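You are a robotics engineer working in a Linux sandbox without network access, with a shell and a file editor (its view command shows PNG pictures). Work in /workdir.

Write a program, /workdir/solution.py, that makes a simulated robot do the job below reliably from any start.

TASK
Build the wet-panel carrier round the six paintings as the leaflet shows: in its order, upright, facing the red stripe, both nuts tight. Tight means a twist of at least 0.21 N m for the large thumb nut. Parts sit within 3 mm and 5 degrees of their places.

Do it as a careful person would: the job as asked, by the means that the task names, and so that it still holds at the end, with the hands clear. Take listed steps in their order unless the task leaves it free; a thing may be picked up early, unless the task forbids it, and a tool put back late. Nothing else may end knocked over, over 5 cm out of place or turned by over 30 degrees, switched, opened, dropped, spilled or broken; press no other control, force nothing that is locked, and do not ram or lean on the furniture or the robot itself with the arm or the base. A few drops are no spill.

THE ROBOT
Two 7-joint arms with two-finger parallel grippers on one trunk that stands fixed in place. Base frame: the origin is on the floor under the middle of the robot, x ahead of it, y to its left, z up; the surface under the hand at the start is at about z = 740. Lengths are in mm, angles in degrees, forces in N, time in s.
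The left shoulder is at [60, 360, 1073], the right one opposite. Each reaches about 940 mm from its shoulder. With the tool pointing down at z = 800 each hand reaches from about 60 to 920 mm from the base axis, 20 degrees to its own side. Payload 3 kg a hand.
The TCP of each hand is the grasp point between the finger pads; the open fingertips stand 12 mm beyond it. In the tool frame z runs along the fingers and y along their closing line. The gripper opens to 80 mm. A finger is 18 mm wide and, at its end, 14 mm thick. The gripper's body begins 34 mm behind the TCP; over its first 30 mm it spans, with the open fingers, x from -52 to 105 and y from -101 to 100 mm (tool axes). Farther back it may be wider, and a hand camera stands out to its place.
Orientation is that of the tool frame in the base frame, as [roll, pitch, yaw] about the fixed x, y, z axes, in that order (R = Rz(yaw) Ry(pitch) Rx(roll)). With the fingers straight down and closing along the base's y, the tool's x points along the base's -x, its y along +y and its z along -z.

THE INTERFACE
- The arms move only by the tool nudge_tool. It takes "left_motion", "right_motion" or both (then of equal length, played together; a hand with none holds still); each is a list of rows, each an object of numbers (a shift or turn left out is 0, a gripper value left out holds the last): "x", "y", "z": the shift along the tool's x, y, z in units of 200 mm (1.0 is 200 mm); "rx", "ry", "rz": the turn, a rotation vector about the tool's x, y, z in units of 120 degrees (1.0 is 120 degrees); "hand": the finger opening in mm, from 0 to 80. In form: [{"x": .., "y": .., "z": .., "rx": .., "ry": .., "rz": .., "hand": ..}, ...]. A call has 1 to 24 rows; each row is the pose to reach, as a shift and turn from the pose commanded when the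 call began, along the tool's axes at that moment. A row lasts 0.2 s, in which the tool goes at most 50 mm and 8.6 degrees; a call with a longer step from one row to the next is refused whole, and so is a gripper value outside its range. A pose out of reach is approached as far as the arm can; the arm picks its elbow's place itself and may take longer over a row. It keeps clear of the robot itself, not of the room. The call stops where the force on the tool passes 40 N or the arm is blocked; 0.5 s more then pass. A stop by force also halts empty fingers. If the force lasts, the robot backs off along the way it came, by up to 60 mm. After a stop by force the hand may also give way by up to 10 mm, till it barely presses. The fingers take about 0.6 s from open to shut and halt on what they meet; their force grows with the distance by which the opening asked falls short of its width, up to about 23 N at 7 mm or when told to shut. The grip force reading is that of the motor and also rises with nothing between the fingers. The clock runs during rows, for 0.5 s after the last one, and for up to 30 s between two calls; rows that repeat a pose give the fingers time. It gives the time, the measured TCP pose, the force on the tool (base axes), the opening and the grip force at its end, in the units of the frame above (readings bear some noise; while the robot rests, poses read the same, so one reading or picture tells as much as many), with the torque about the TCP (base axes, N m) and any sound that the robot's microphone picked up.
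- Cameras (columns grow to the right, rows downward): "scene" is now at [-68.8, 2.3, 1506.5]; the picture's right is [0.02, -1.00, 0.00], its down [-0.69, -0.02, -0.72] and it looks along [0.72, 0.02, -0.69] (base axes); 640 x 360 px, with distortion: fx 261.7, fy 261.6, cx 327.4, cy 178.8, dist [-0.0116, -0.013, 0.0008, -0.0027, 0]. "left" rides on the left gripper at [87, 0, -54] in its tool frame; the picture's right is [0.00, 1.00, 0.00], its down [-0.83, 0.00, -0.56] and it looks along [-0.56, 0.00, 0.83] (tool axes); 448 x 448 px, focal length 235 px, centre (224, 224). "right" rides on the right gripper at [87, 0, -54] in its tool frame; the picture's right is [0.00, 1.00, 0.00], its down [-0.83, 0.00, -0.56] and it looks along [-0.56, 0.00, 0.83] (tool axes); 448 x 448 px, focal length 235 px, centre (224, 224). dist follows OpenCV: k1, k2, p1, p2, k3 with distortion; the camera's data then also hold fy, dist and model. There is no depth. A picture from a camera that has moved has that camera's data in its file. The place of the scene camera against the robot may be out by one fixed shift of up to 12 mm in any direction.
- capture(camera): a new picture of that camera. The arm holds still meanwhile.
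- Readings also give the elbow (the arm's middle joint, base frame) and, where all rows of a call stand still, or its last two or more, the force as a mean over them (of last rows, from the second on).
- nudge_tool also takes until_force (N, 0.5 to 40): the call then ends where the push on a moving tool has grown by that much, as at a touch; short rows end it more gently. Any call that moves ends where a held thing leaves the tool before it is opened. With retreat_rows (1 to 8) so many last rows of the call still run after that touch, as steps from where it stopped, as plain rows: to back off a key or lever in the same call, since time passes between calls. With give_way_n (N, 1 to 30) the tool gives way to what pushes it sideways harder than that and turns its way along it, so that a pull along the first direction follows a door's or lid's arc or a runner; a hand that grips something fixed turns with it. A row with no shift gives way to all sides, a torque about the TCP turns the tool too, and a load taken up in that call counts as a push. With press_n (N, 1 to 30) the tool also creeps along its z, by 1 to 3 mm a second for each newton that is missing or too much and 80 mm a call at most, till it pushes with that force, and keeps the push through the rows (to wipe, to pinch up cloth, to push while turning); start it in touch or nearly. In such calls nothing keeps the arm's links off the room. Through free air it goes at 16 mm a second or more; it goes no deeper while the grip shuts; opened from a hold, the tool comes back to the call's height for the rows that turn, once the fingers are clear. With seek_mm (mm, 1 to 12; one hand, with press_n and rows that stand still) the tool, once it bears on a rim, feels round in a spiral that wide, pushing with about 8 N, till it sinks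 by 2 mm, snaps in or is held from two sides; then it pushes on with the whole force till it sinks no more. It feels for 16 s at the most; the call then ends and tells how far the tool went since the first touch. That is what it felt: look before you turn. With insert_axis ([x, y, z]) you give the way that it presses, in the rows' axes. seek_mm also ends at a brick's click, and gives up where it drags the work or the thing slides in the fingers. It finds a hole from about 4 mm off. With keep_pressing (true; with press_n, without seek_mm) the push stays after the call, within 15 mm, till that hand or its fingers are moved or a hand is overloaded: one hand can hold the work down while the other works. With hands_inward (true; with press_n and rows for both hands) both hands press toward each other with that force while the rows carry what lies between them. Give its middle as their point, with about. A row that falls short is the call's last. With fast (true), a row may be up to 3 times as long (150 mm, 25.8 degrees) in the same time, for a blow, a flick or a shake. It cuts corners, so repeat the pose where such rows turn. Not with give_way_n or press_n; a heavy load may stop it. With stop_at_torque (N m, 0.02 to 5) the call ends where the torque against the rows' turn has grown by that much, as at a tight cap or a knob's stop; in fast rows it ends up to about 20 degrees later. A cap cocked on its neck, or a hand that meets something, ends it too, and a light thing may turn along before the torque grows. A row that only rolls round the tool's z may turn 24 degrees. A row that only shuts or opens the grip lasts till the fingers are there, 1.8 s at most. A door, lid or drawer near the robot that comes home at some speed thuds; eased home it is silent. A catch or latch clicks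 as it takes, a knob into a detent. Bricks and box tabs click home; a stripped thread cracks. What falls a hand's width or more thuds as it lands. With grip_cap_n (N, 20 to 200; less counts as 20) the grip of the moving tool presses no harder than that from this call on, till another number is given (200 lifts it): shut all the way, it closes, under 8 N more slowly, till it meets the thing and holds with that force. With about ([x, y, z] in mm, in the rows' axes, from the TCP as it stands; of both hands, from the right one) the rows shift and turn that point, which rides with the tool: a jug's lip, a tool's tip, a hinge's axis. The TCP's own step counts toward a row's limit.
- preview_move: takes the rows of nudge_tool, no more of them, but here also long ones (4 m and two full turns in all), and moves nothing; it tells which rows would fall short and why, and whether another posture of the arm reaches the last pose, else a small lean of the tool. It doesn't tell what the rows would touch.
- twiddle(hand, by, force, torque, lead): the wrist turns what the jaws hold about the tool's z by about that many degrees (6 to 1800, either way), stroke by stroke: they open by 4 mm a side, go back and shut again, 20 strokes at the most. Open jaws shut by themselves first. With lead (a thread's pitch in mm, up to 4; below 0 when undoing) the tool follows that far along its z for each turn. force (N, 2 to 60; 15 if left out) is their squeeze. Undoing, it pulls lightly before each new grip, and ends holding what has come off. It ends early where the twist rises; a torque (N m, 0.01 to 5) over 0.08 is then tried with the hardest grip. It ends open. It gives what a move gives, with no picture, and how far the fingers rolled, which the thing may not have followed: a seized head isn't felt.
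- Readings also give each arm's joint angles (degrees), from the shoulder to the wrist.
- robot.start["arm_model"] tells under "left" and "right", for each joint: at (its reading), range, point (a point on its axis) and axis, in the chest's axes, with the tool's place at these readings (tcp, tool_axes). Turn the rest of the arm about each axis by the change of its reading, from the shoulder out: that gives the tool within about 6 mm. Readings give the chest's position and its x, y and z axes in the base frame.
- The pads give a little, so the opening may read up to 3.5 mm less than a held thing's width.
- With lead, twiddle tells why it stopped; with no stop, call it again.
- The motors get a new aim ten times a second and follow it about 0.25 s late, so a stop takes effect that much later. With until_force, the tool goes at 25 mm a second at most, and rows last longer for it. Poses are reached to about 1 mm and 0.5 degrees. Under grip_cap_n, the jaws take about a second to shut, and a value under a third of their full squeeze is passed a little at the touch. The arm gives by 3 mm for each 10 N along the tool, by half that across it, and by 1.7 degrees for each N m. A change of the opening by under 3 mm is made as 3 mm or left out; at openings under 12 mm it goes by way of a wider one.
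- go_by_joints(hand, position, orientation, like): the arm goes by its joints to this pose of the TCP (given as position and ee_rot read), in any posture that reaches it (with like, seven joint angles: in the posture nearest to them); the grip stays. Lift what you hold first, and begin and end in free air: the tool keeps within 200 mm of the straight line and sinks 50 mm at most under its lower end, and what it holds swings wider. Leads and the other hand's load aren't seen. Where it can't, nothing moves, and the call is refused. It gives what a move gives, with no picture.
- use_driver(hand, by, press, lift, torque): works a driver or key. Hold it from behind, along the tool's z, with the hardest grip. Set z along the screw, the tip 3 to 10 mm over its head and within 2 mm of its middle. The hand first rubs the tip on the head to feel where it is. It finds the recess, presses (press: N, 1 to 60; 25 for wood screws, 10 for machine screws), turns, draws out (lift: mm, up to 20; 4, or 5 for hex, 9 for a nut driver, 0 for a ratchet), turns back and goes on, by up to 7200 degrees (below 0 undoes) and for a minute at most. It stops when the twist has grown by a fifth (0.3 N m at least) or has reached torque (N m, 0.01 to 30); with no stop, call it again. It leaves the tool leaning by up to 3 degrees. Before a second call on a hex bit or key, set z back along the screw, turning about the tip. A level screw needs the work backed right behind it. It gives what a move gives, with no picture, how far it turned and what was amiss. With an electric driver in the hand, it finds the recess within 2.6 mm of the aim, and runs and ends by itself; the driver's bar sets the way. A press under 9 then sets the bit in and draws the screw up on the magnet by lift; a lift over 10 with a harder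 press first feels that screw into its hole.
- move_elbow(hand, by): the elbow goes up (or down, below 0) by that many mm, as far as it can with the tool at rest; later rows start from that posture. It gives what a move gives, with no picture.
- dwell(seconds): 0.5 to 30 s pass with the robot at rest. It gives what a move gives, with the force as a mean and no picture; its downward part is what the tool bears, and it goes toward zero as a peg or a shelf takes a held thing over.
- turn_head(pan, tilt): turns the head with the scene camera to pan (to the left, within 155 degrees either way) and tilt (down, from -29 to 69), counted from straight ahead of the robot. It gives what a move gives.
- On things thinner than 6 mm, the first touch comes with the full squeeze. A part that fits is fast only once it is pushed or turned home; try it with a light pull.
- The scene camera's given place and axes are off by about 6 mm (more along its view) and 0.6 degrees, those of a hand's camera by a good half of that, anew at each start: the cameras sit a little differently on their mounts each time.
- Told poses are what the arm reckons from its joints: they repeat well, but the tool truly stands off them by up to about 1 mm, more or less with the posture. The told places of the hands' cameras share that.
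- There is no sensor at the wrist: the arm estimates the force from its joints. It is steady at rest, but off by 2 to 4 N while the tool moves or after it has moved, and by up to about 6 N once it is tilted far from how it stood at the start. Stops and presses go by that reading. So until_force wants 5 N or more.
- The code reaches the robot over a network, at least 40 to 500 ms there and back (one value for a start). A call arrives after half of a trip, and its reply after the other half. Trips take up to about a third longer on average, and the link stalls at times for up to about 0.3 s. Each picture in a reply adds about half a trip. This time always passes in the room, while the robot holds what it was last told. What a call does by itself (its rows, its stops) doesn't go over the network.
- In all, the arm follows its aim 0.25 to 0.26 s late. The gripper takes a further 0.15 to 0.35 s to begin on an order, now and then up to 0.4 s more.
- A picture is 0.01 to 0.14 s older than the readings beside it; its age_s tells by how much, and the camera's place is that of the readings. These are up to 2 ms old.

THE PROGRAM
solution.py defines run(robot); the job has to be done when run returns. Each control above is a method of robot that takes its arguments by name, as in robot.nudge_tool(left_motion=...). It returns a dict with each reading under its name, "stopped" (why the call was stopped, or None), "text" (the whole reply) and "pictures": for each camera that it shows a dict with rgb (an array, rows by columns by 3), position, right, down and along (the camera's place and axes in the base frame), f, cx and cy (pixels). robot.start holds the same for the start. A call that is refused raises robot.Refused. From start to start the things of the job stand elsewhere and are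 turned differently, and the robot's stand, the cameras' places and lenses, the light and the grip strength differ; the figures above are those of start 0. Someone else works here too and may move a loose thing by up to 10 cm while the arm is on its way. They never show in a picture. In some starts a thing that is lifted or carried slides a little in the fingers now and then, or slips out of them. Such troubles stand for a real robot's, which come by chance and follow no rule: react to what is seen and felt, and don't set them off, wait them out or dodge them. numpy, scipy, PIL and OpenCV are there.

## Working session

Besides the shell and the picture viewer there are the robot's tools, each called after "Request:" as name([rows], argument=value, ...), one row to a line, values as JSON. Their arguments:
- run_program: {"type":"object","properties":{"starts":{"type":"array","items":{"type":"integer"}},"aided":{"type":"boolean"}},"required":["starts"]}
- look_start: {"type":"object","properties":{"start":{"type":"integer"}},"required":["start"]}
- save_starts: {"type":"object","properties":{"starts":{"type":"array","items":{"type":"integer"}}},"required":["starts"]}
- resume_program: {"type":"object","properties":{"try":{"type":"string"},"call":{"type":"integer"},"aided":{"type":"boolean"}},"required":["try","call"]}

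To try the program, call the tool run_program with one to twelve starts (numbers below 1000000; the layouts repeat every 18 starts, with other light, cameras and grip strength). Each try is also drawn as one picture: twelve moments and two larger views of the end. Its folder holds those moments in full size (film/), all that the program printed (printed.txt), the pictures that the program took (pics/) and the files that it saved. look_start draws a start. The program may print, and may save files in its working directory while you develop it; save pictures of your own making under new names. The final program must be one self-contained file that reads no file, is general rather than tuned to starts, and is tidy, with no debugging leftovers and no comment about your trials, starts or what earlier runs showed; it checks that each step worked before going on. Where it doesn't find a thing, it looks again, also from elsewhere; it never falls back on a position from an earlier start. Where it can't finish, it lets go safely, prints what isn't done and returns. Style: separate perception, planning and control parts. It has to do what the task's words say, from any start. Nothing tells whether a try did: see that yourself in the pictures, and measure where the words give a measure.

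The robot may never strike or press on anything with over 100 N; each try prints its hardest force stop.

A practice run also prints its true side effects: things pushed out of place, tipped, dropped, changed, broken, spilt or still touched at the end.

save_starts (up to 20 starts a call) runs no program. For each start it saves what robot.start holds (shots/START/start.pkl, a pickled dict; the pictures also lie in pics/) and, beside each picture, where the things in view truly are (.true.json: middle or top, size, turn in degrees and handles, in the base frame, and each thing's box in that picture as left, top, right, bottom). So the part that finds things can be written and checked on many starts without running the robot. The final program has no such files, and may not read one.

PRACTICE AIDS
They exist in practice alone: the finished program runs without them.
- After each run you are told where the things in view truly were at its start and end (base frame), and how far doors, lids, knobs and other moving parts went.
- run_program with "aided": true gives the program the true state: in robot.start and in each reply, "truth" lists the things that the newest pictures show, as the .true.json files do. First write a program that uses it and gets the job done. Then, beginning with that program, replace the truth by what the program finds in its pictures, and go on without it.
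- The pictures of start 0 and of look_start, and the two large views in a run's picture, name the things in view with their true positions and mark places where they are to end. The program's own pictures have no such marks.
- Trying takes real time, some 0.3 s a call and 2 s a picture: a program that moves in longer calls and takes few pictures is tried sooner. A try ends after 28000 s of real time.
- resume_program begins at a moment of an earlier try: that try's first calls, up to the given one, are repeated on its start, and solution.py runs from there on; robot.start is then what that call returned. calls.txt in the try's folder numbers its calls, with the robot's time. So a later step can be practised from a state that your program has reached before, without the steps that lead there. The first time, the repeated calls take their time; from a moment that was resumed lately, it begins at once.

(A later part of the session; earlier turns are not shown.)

```bash
cd /workdir; wc -l src/*.py; cat src/h_job.py
```

```text
   343 src/a_model.py
   287 src/b_vision.py
   532 src/c_finding.py
   247 src/d_geometry.py
   612 src/e_planning.py
   155 src/f_control.py
   222 src/g_bench.py
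   558 src/h_job.py
  2956 total


# =====================================================================================
# The job
# =====================================================================================

class Job:
    """Works through the leaflet. After trouble it puts back what it holds and tries again, if need be after a new look round."""

    ATTEMPTS, TRIES_OF_A_STEP = 25, 6

    def __init__(self, robot):
        self.arms = Arms(robot)
        self.bench = Bench(self.arms)
        self.homes, self.tight, self.prepared, self.failed_pinches = {}, set(), False, []
        self.origin = self.gripped = None

    @property
    def parts(self):
        return self.bench.parts

    def run(self):
        for hand in HANDS:
            self.arms.move(hand, raised(self.arms.tools[hand], max(1080 - self.arms.tools[hand][2, 3], 0)), PARK[hand])
        failures, failed_looks, unsure = Counter(), 0, True
        for _ in range(self.ATTEMPTS):
            try:
                if unsure:
                    failed_looks += 1
                    self.bench.survey()
                    failed_looks = 0
                self.recover()
                self.prepare()
                self.assemble()
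                self.fasten()
                break
            except (Trouble, self.arms.robot.Refused) as trouble:
                print("Trouble:", trouble)
                note("trouble", trouble)  #dbg
                self.withdraw()
                step = sum(part.base.kind == "floor" for part in self.parts)
                failures[step] += 1
                unsure = isinstance(trouble, Missing) or self.bench.lost or failed_looks > 0 or failures[step] % 2 == 0
                if failed_looks > 1 or failures[step] == self.TRIES_OF_A_STEP:
                    break
        for hand in HANDS:
            self.bench.park(hand)

    def undone(self):
        if not self.parts:
            return ["all steps"]
        return [left[0].name for left, _ in open_steps(self.parts)] + ["tightening the nuts"] * (len(self.tight) < 2)

    # ---- taking and letting go

    def reach(self, hand, pose, gap=None):
        self.bench.park(other(hand))
        self.arms.travel(self.bench.room(hand), pose, gap)

    def close_on(self, hand, part, grip, kind):
        """Comes over a part, looks, and shuts the fingers on it. grip is the tool's pose in the part's frame."""
        arms, handling = self.arms, HANDLING[kind]
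        if tilt_of(part.world()) > ASKEW:
            raise Missing(f"the {part.name} lies askew")
        self.reach(hand, backed(part.world() @ grip), handling.opening)
        self.bench.check_loose(self.bench.sight(hand, part))
        goal = upright(part.world()) @ grip
        if self.bench.room(hand, part).spare(goal, handling.opening) < 0:
            raise Trouble(f"there is no room to take the {part.name}")
        for pose, force in ((goal @ frame(z=-25), 14.0), (goal, 9.0)):
            if arms.feel(hand, pose, force) and np.linalg.norm(arms.tools[hand][:3, 3] - pose[:3, 3]) > 2:
                raise Missing(f"the fingers met something at the {part.name}")
        arms.grip(hand, 0)
        if not self.holds(hand, handling.width):
            raise Missing(f"the fingers missed the {part.name}")
        if kind in LONG:
            self.bench.check_along(hand, part)
        part.pose = upright(part.pose)

    def holds(self, hand, width):
        return max(width - 4, 1.2) < self.arms.gaps[hand] < width + 3

    def check_hold(self, hand, part):
        if not self.holds(hand, HANDLING[part.kind].width):
            raise Trouble(f"the {part.name} has slipped out")

    def take(self, choice):
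        hand, part, arms = choice.hand, choice.part, self.arms
        self.close_on(hand, part, choice.grip.pose, part.kind)
        self.origin = (part.parent, part.pose)
        self.hold(hand, part, choice.grip.pose)
        stuck = arms.feel(hand, raised(arms.aims[hand], HANDLING[part.kind].lift), 14.0)
        self.refit(hand, part)
        if stuck:
            raise Trouble(f"the {part.name} doesn't come free")
        slide = to_twist(part.pose @ choice.grip.pose)
        if part.kind in SMALL and (slide[2] > 4 or abs(slide[4]) > 7):
            raise Trouble(f"the {part.name} has slid toward the fingertips")

    def hold(self, hand, part, grip):
        part.parent, part.pose = hand, inverse(grip)
        self.gripped = part.pose

    def refit(self, hand, part, base=None, slides=None):
        """Looks at the held part and, if given, at what lies under it. Returns the views."""
        self.check_hold(hand, part)
        views = self.bench.fit_held(hand, part, self.gripped, slides)
        self.gripped = part.pose
        if base is self.bench.floor:
            self.bench.check_floor(views)
        if base is not None:
            self.bench.fit_over(views, part, base)
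        return views

    def let_go(self, hand, part, parent, pose):
        """Opens the fingers on a part that now belongs at a pose on its parent, and draws the hand out."""
        arms = self.arms
        arms.grip(hand, HANDLING[part.kind].release)
        part.parent, part.pose = parent, pose
        if parent is self.bench.floor:
            arms.move(hand, raised(arms.aims[hand], max(TABLE + 175 - arms.aims[hand][2, 3], 40)), step=15.0)
        else:
            self.back_off(hand)

    def back_off(self, hand):
        start = self.arms.aims[hand]
        self.arms.move(hand, start @ frame(z=-25), backed(start), step=15.0)

    def over(self, part, base, pose, height, aside=(0, 0)):
        """The tool's pose that holds a part at a height over a pose on a base, or on the table if the base is None."""
        return (base.world() if base else np.eye(4)) @ frame(*aside, height) @ pose @ inverse(part.pose)

    def height_over(self, part, base, pose):
        return (self.arms.tools[part.parent] - self.over(part, base, pose, 0))[2, 3]

    def lower_onto(self, hand, part, base, pose, height, tolerance):
        """Lowers a part from a height to a pose on a base, with a fresh look and a slightly different aim at each try."""
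        arms, foot = self.arms, (0, 0, part.shape.bounds[0][2])
        for aside in ((0, 0), (0, 0), (0.7, 0.7), (-0.7, -0.7), (0.7, -0.7), (-0.7, 0.7)):
            arms.move(hand, self.over(part, base, pose, height + 3), step=10.0)
            self.refit(hand, part, base)
            if base is self.bench.floor and self.bench.room(hand, part).spare(self.over(part, base, pose, 0)) < 0:
                raise Trouble(f"the {part.name} has turned too far in the fingers")
            arms.settle(hand, self.over(part, base, pose, height, aside), apply(part.pose, foot), tolerance, 5)
            arms.press_down(hand, self.height_over(part, base, pose) + 0.5, 7.0, 2.0)
            self.refit(hand, part, base)
            left = part.world(arms.tools)[2, 3] - (base.world() @ pose if base else pose)[2, 3]
            note("lowered", part, left, tilt_of(part.world(arms.tools)))  #dbg
            if left < 2.5 and tilt_of(part.world(arms.tools)) < 2.5:
                return
            arms.move(hand, raised(arms.aims[hand], height + 6 - left), step=5.0)
        raise Trouble(f"the {part.name} doesn't go in")

    def set_down(self, hand, part, base, pose):
        """Puts the held part on the table, or back in its holder."""
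        height = HANDLING[part.kind].lift - 3
        self.reach(hand, self.over(part, base, pose, height + 15))
        self.refit(hand, part, base)
        self.lower_onto(hand, part, base, pose, height, 0.4 if base else 2.0)
        self.let_go(hand, part, base, pose)

    def withdraw(self):
        """After trouble: frees the hands, puts back what they hold and lifts them clear."""
        arms = self.arms
        for hand in HANDS:
            for part in [part for part in self.parts if part.parent == hand]:
                if self.holds(hand, HANDLING[part.kind].width) and tilt_of(self.origin[1]) < 3:
                    try:
                        self.lift_clear(hand)
                        self.set_down(hand, part, *self.origin)
                    except (Trouble, arms.robot.Refused) as trouble:
                        print("Trouble:", trouble)
                if part.held:
                    if arms.gaps[hand] > 1.2:
                        arms.feel(hand, raised(arms.aims[hand], TABLE - arms.aims[hand][2, 3]), 8.0)
                    self.bench.lost[part] = part.world(arms.tools)
                    part.parent, part.pose = self.origin
            arms.grip(hand, min(arms.gaps[hand] + 10, 80))
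            if tilt_of(arms.aims[hand] @ DOWN) > 25:
                arms.feel(hand, arms.aims[hand] @ frame(z=-45), 20.0, 8.0)
            self.lift_clear(hand, 1000 * bool(self.bench.lost))

    def lift_clear(self, hand, least=0):
        """Raises a hand straight up till it and its load are clear of everything, and to a least height."""
        room, start = self.bench.room(hand), self.arms.aims[hand]
        height = next((height for height in range(0, 200, 10) if room.spare(raised(start, height)) > 15), 200)
        if height or start[2, 3] < least:
            self.arms.feel(hand, raised(start, max(height, least - start[2, 3])), 20.0, 8.0)

    # ---- setting up what has fallen

    def recover(self):
        bench = self.bench
        for part in [part for part in self.parts if astray(self.parts, part) or part in bench.unchecked and not part.parent]:
            rescue = SlabRescue if part.kind in SLABS else Rescue
            for _ in range(14):
                bench.inspect(part)
                if not astray(self.parts, part):
                    break
                plan = rescue(self.parts, part, bench.area, bench.front, self.arms.linkages, self.failed_pinches).plan()
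                note("rescue", part, plan, self)  #dbg
                if isinstance(plan, Carry):
                    self.carry(part, plan)
                elif isinstance(plan, Push):
                    self.slide(part, plan)
                elif isinstance(plan, Chore):
                    self.put_aside(*plan)
                else:
                    raise Trouble(f"the {part.name} lies where it can't be had")
            else:
                raise Trouble(f"the {part.name} can't be set upright")

    def slide(self, part, push):
        """Slides a lying slab along with the fingertips on its face."""
        arms, hand, start = self.arms, push.hand, push.poses[0]
        top = apply(part.pose, box_corners(np.array(part.shape.bounds)))[:, 2].max()
        self.reach(hand, raised(start, top + 32 - start[2, 3]), push.gap)
        arms.feel(hand, raised(start, -3), 6.0, 2.0)
        for before, pose in zip([start] + push.poses, push.poses):
            if not arms.follow(hand, [raised(pose, arms.aims[hand][2, 3] - pose[2, 3])], step=5.0, turn=3.0, press_n=9.0):
                break
            part.pose = pose @ inverse(before) @ part.pose
        arms.follow(hand, [raised(arms.aims[hand], 50)], step=15.0)

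    def carry(self, part, plan):
        """Takes a part that lies about and sets it down on the table."""
        arms, hand, tool = self.arms, plan.hand, part.pose @ plan.grip
        self.failed_pinches.append(tool)
        self.reach(hand, tool @ frame(z=-50), plan.width + PINCH_PLAY)
        if arms.feel(hand, tool, 9.0, 3.0) and np.linalg.norm(arms.tools[hand][:3, 3] - tool[:3, 3]) > 3:
            raise Missing(f"the fingers met something at the {part.name}")
        arms.grip(hand, 0)
        if not self.holds(hand, plan.width):
            raise Missing(f"the fingers missed the {part.name}")
        self.failed_pinches.pop()
        self.origin = None, plan.spot
        self.hold(hand, part, plan.grip)
        self.lift_clear(hand)
        self.reach(hand, raised(plan.spot, 70) @ plan.grip)
        if not self.holds(hand, plan.width):
            raise Trouble(f"the {part.name} has slipped out")
        arms.press_down(hand, 73, 6.0, 3.0)
        arms.grip(hand, plan.width + PINCH_PLAY)
        part.parent, part.pose = self.origin
        arms.move(hand, arms.aims[hand] @ frame(z=-50), step=10.0)

    # ---- bringing things within reach

    def prepare(self):
        for rack in of_kind(self.parts, "rack"):
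            self.homes.setdefault(rack, rack.pose)
        for _ in range(4):
            if self.prepared and feasible(self.parts) or next(open_steps(self.parts), None) is None:
                return
            chores = preparation(self.parts, self.bench.area)
            note("plan", chores)  #dbg
            if chores is None:
                raise Trouble("no way is found to bring all parts within reach")
            for part, goal in chores:
                {"floor": self.drag_floor, "rack": self.drag_rack}.get(part.kind, self.put_aside)(part, goal)
            self.prepared = True

    def put_aside(self, part, spot):
        choice = choose(self.parts, part, [spot, spot @ frame(yaw=180)])
        if choice.hand is None:
            raise Trouble(f"the {part.name} can't be put aside")
        self.take(choice)
        self.set_down(choice.hand, part, None, choice.seat)
        self.bench.sight(choice.hand, part)

    def drag_floor(self, floor, site):
        """Draws the floor to its site by its rods, stroke by stroke."""
        arms = self.arms
        for _ in range(12):
            stroke = next_stroke(self.parts, floor.pose, site)
            if stroke is None or site_miss(floor.pose, site).max() < 7:
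                return
            hand = stroke.hand
            self.close_on(hand, floor, stroke.grip, "floor")
            start = arms.aims[hand]
            arms.follow(hand, [raised(start, 1.5), frame(*stroke.shift) @ raised(start, 1.5)], step=5.0, until_force=20.0)
            moved = (arms.tools[hand][:3, 3] - start[:3, 3]) * [1, 1, 0]
            floor.pose = drawn(floor.pose, stroke.side, moved)[-1]
            arms.move(hand, frame(*moved) @ start)
            arms.grip(hand, HANDLING["floor"].release)
            self.back_off(hand)
            self.bench.sight(hand, floor, 10.0, 5.0)

    def drag_rack(self, rack, goal):
        """Draws a rack along its length by one of its paintings."""
        arms = self.arms
        shift = rack.pose[:3, 1] * ((goal[:3, 3] - rack.pose[:3, 3]) @ rack.pose[:3, 1])
        choice = min((choose(self.parts, part, [frame(*shift) @ part.world()], moved=rack)
                      for part in of_kind(self.parts, "painting") if part.parent is rack), key=lambda choice: choice.cost)
        if choice.hand is None:
            raise Trouble("a rack can't be drawn nearer")
        hand = choice.hand
        self.close_on(hand, choice.part, choice.grip.pose, "painting")
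        start = arms.aims[hand]
        arms.follow(hand, [frame(*shift) @ start], step=4.0, until_force=20.0)
        rack.pose = frame(*(arms.tools[hand][:3, 3] - start[:3, 3]) * [1, 1, 0]) @ rack.pose
        arms.grip(hand, HANDLING["painting"].opening)
        self.back_off(hand)
        self.bench.sight(hand, choice.part, 9.0, 5.0)

    def return_rack(self, rack):
        """Pushes a rack back to where it stood, by its last painting."""
        home, left = self.homes[rack], [part for part in self.parts if part.parent is rack]
        if len(left) == 1 and abs((home[:3, 3] - rack.pose[:3, 3]) @ rack.pose[:3, 1]) > 15:
            way_back = Solids(footprints(self.parts, rack, [home]))
            if way_back.gap_to(Solids.of_parts([part for part in self.parts if not part.rides_on(rack)])) > 5:
                self.drag_rack(rack, home)

    # ---- the leaflet's steps

    def assemble(self):
        seating = {"wall": self.seat_wall, "guard": self.seat_panel, "painting": self.seat_panel,
                   "bar": self.seat_on_rods, "handle": self.seat_on_rods, "nut": self.start_nut}
        while True:
            left, places = next(open_steps(self.parts), ([], []))
            if not left:
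                return
            if left[0].kind == "painting" and left[0].parent in self.homes:
                self.return_rack(left[0].parent)
            choice = next_choice(self.parts, left, places)
            note("choice", choice, self)  #dbg
            if choice.hand is None:
                raise Trouble(f"the {choice.part.name} is out of reach")
            (self.take_guard if choice.part.kind == "guard" else self.take)(choice)
            seating[choice.part.kind](choice.hand, choice.part, choice.seat)

    def confirm(self, hand, part, seat):
        """Checks that a part that was let go sits on its seat. If that doesn't show, it is pressed home and felt."""
        arms, floor = self.arms, self.bench.floor
        miss = self.bench.seat_miss(hand, part, seat)
        note("confirm", part, miss, self)  #dbg
        if miss < 2.2:
            return
        top = HANDLE_HEIGHT - 2 if part.kind == "handle" else part.shape.bounds[1][2]
        aside = 30 * np.sign(apply(inverse(floor.pose @ seat), arms.tools[hand][:3, 3])[1]) * (part.kind == "wall")
        goal = tool_pose(*apply(floor.pose @ seat, (0, aside, top + 12)), yaw_of(arms.tools[hand] @ DOWN))
        above = raised(goal, max(arms.aims[hand][2, 3] - goal[2, 3], 45))
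        arms.move(hand, above, gap=0)
        arms.press_down(hand, above[2, 3] - goal[2, 3] + 1, 9.0, 3.0)
        proud = arms.tools[hand][2, 3] - goal[2, 3]
        note("pressed", part, proud)  #dbg
        arms.move(hand, above, step=15.0)
        if proud > 2.5:
            self.bench.lost[part] = part.world()
            raise Trouble(f"the {part.name} isn't down on its seat")

    def seat_wall(self, hand, wall, seat):
        floor = self.bench.floor
        self.reach(hand, self.over(wall, floor, seat, 40))
        self.refit(hand, wall, floor)
        self.lower_onto(hand, wall, floor, seat, TENON + 2, 0.5)
        self.let_go(hand, wall, floor, seat)
        self.confirm(hand, wall, seat)

    def take_guard(self, choice):
        """In its rack a guard can be had only by a corner. It is stood on the table and taken again by its middle."""
        arms, hand, guard, middle = self.arms, choice.hand, choice.part, middle_grip(choice.grip)
        if choice.grip is middle:
            return self.take(choice)
        spot = perch(self.parts, self.bench.area, choice)
        note("perch", spot[:2, 3], yaw_of(spot))  #dbg
        if spot is None:
            raise Trouble("there is no room to stand the guard")
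        self.take(choice)
        self.reach(hand, raised(spot, 25) @ choice.grip.pose)
        self.bench.check_loose(self.refit(hand, guard))
        arms.press_down(hand, 26, 6.0, 2.0)
        self.check_hold(hand, guard)
        arms.grip(hand, 13)
        guard.parent, guard.pose = self.origin = None, spot
        arms.move(hand, spot @ middle.pose, step=12.0, turn=4.0)
        arms.grip(hand, 0)
        self.hold(hand, guard, middle.pose)
        arms.move(hand, raised(arms.aims[hand], 15), step=10.0)
        self.refit(hand, guard, slides=[STILL, SHIFTED])

    def seat_panel(self, hand, panel, seat):
        floor = self.bench.floor
        self.reach(hand, self.over(panel, floor, seat, WALL_HEIGHT + 35, (0, -9 * np.sign(seat[1, 3]))))
        for _ in range(5):
            self.refit(hand, panel, floor)
            self.level(hand, panel, seat)
            if self.dip(hand, panel, seat):
                self.slide_down(hand, panel, seat)
                self.let_go(hand, panel, floor, seat)
                return self.confirm(hand, panel, seat)
            self.arms.move(hand, raised(self.arms.aims[hand], 45), step=6.0)
        raise Trouble(f"the {panel.name} doesn't enter its grooves")

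    def level(self, hand, panel, seat):
        """Rests a panel on the walls' tops beside its grooves. That sets it level and tells how low it hangs in the fingers."""
        arms = self.arms
        rest = self.bench.mouth(seat) @ frame(y=-9 * np.sign(seat[1, 3] * seat[0, 0]))
        arms.move(hand, raised(rest, 30) @ inverse(panel.pose), step=10.0)
        arms.press_down(hand, 42, 6.0, 2.0)
        pose = panel.world(arms.tools)
        note("level", panel, pose[2, 3] - rest[2, 3], self)  #dbg
        self.gripped = panel.pose = inverse(arms.tools[hand]) @ raised(pose, rest[2, 3] - pose[2, 3])
        arms.move(hand, raised(arms.aims[hand], 7), step=7.0)

    def dip(self, hand, panel, seat):
        """Dips a panel into its grooves, the corner under the camera first. True if it went in."""
        arms, bench = self.arms, self.bench
        near = np.sign(apply(inverse(panel.pose), CAMERA_MOUNT[:3, 3])[0])

        def goal(height, shift=0.0, tilt=0.0):
            corner = frame(near * (75 + shift), 0, height, pitch=near * tilt)
            return bench.mouth(seat) @ corner @ frame(-near * 75) @ inverse(panel.pose)

        arms.move(hand, goal(6, -2.3, 3.5), step=12.0)
        self.refit(hand, panel, bench.floor, [STILL])
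        corner = apply(panel.pose, (near * 75, 0, 0))
        arms.settle(hand, goal(2.5, -2.3, 3.5), corner, 0.35, 5)
        depth = 20 if panel.kind == "guard" else 9
        free = not arms.feel(hand, raised(arms.aims[hand], -8), 7.0, 1.5)
        free = free and arms.follow(hand, [goal(-5.5, 1.2, 3.5), goal(-5.5, 1.2), goal(-depth)], step=1.5, turn=0.7, until_force=7.0)
        self.refit(hand, panel, bench.floor)
        pushed = apply(panel.pose, (near * 75, 0, 0)) - corner
        note("dipped", panel, free, pushed)  #dbg
        return free and abs(pushed[0]) < 1.4 and abs(pushed[2]) < 3.5

    def slide_down(self, hand, panel, seat):
        """Lowers a panel in its grooves as far as the fingers fit."""
        arms, room = self.arms, self.bench.room(hand, panel)
        top = self.bench.mouth(seat) @ inverse(panel.pose)
        depth = next((depth for depth in range(int(WALL_HEIGHT), 50, -1)
                      if room.spare(raised(top, -depth), HANDLING[panel.kind].release) > 2.5), 50)
        for _ in range(3):
            if not arms.feel(hand, raised(top, -depth), 8.0):
                break
        note("slid", panel, depth, self.height_over(panel, self.bench.floor, seat))  #dbg
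        if arms.tools[hand][2, 3] > top[2, 3] - depth + 5:
            raise Trouble(f"the {panel.name} sticks in its grooves")

    def seat_on_rods(self, hand, part, seat):
        floor, above = self.bench.floor, ROD_TOP - seat[2, 3]
        beside = [self.over(part, floor, seat, above + 20, (0, aside)) for aside in (45, -45)]
        self.reach(hand, max(beside, key=lambda pose: reach_left(hand, pose)))
        self.refit(hand, part, floor)
        self.lower_onto(hand, part, floor, seat, above + (2.5 if part.kind == "handle" else 1.0), 0.4)
        self.let_go(hand, part, floor, seat)
        self.confirm(hand, part, seat)

    def start_nut(self, hand, nut, seat):
        """Sets a nut on its rod, down to where the thread takes it."""
        arms, floor = self.arms, self.bench.floor
        start = raised(seat, THREAD_START - NUT_SEAT)
        above = ROD_TOP - THREAD_START
        self.reach(hand, self.over(nut, floor, start, above + 25))
        for attempt in range(4):
            arms.move(hand, self.over(nut, floor, start, above + 14), step=10.0)
            self.refit(hand, nut, floor)
            arms.settle(hand, self.over(nut, floor, start, above + 2.5), apply(nut.pose, (0, 0, 0)), 0.35, 5)
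            arms.press_down(hand, self.height_over(nut, floor, start) + 0.5, 6.0, 1.5)
            left = self.height_over(nut, floor, start)
            drop = left - above + 0.5
            if attempt % 2 == 0 and 1.2 < abs(drop) < 5:
                self.bench.fit_touch(hand, nut, drop)
                self.gripped = nut.pose
            elif left > 3:
                arms.seek(hand)
            note("nut", attempt, left, self.height_over(nut, floor, start))  #dbg
            if self.height_over(nut, floor, start) < 3:
                self.refit(hand, nut, floor)
                miss = inverse(floor.pose @ start) @ nut.world(arms.tools)
                note("nutmiss", miss[:3, 3], tilt_of(miss))  #dbg
                if np.linalg.norm(miss[:2, 3]) > 3.5 or tilt_of(miss) > 7:
                    raise Trouble("a nut has gone down beside its rod")
                return self.let_go(hand, nut, floor, start)
            arms.move(hand, raised(arms.aims[hand], 8), step=5.0)
        raise Trouble("a nut doesn't go on its rod")

    def fasten(self):
        """Runs both nuts down before either is tightened, so that the bar comes down level."""
        nuts = of_kind(self.parts, "nut")
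        for nut in nuts + nuts[:1]:
            self.run_down(nut, NUT_SEAT + (2.2 if nut is nuts[0] and nut.pose[2, 3] > NUT_SEAT + 4 else 1.2))
        for nut in nuts + nuts[:1]:
            self.tighten(nut)

    def come_to(self, nut, height):
        """Brings the open hand round a nut, with its TCP at a height over the nut's foot.

        Returns the hand, and its pose as a function of a turn about the rod.
        """
        arms, bench = self.arms, self.bench
        side = np.sign(nut.pose[0, 3])
        _, hand, yaw = turning_choice(self.parts, side)
        if np.linalg.norm((arms.tools[hand] - nut.world())[:2, 3]) > 10:
            self.reach(hand, bench.floor.pose @ tool_pose(side * ROD_X, 0, NUT_SEAT + 60, yaw), 40)
        arms.move(hand, bench.floor.pose @ tool_pose(side * ROD_X, 0, NUT_SEAT + 45, yaw), step=15.0, gap=40)
        bench.fit_nut(hand, nut)

        def pose(turn):
            return bench.floor.pose @ tool_pose(side * ROD_X, 0, nut.pose[2, 3] + height, yaw + turn)

        arms.move(hand, pose(0), step=10.0)
        return hand, pose

    def shut_on(self, hand, nut):
        """Shuts the fingers where a nut should stand on its rod. If they don't meet it, it counts as lost."""
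        self.arms.grip(hand, 0)
        if not self.holds(hand, HANDLING["nut"].width):
            self.bench.lost[nut] = nut.world()
            raise Missing("a nut isn't on its rod")

    def run_down(self, nut, height):
        for _ in range(6):
            before = nut.pose[2, 3]
            if before < height + 0.3:
                return
            hand, _ = self.come_to(nut, 20)
            self.shut_on(hand, nut)
            self.arms.grip(hand, 40)
            stopped = self.arms.twiddle(hand, float(np.clip((nut.pose[2, 3] - height) * 360, 90, 900)))
            self.arms.move(hand, raised(self.arms.aims[hand], 22), step=15.0)
            self.bench.fit_nut(hand, nut)
            if nut.pose[2, 3] < NUT_SEAT + 2.5 and (stopped or before - nut.pose[2, 3] < 0.3):
                return
        raise Trouble("a nut doesn't run down")

    def tighten(self, nut):
        """Turns a nut with the hardest grip till it stands and the pads ride over its knurls, which makes the opening waver."""
        arms, slips = self.arms, 0
        hand, pose = self.come_to(nut, 15)
        for stroke in range(16):
            if stroke % 4 == 3:
                hand, pose = self.come_to(nut, 15)
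            arms.move(hand, pose(SWING), turn=8.0)
            self.shut_on(hand, nut)
            gaps = [arms.gaps[hand]]
            for turn in (24, 15, 4, -5, -17, -25, -36, -SWING):
                arms.follow(hand, [pose(turn)], turn=4.0)
                gaps.append(arms.gaps[hand])
            note("stroke", gaps, arms.reply[hand + "_moment"], nut, self)  #dbg
            arms.grip(hand, 38)
            changes = np.diff(gaps)
            slips += min(changes[changes > 0].sum(), -changes[changes < 0].sum()) > 0.35
            if slips >= (2 if nut in self.tight else 3):
                arms.move(hand, pose(0), raised(pose(0), 45), turn=8.0)
                self.tight.add(nut)
                return
        raise Trouble("a nut doesn't get tight")


def run(robot):
    job = Job(robot)
    try:
        job.run()
    except (Trouble, robot.Refused) as trouble:
        print("Trouble:", trouble)
    undone = job.undone()
    print("Not done: " + ", ".join(undone) if undone else "The carrier is built and both nuts are tight.")
```

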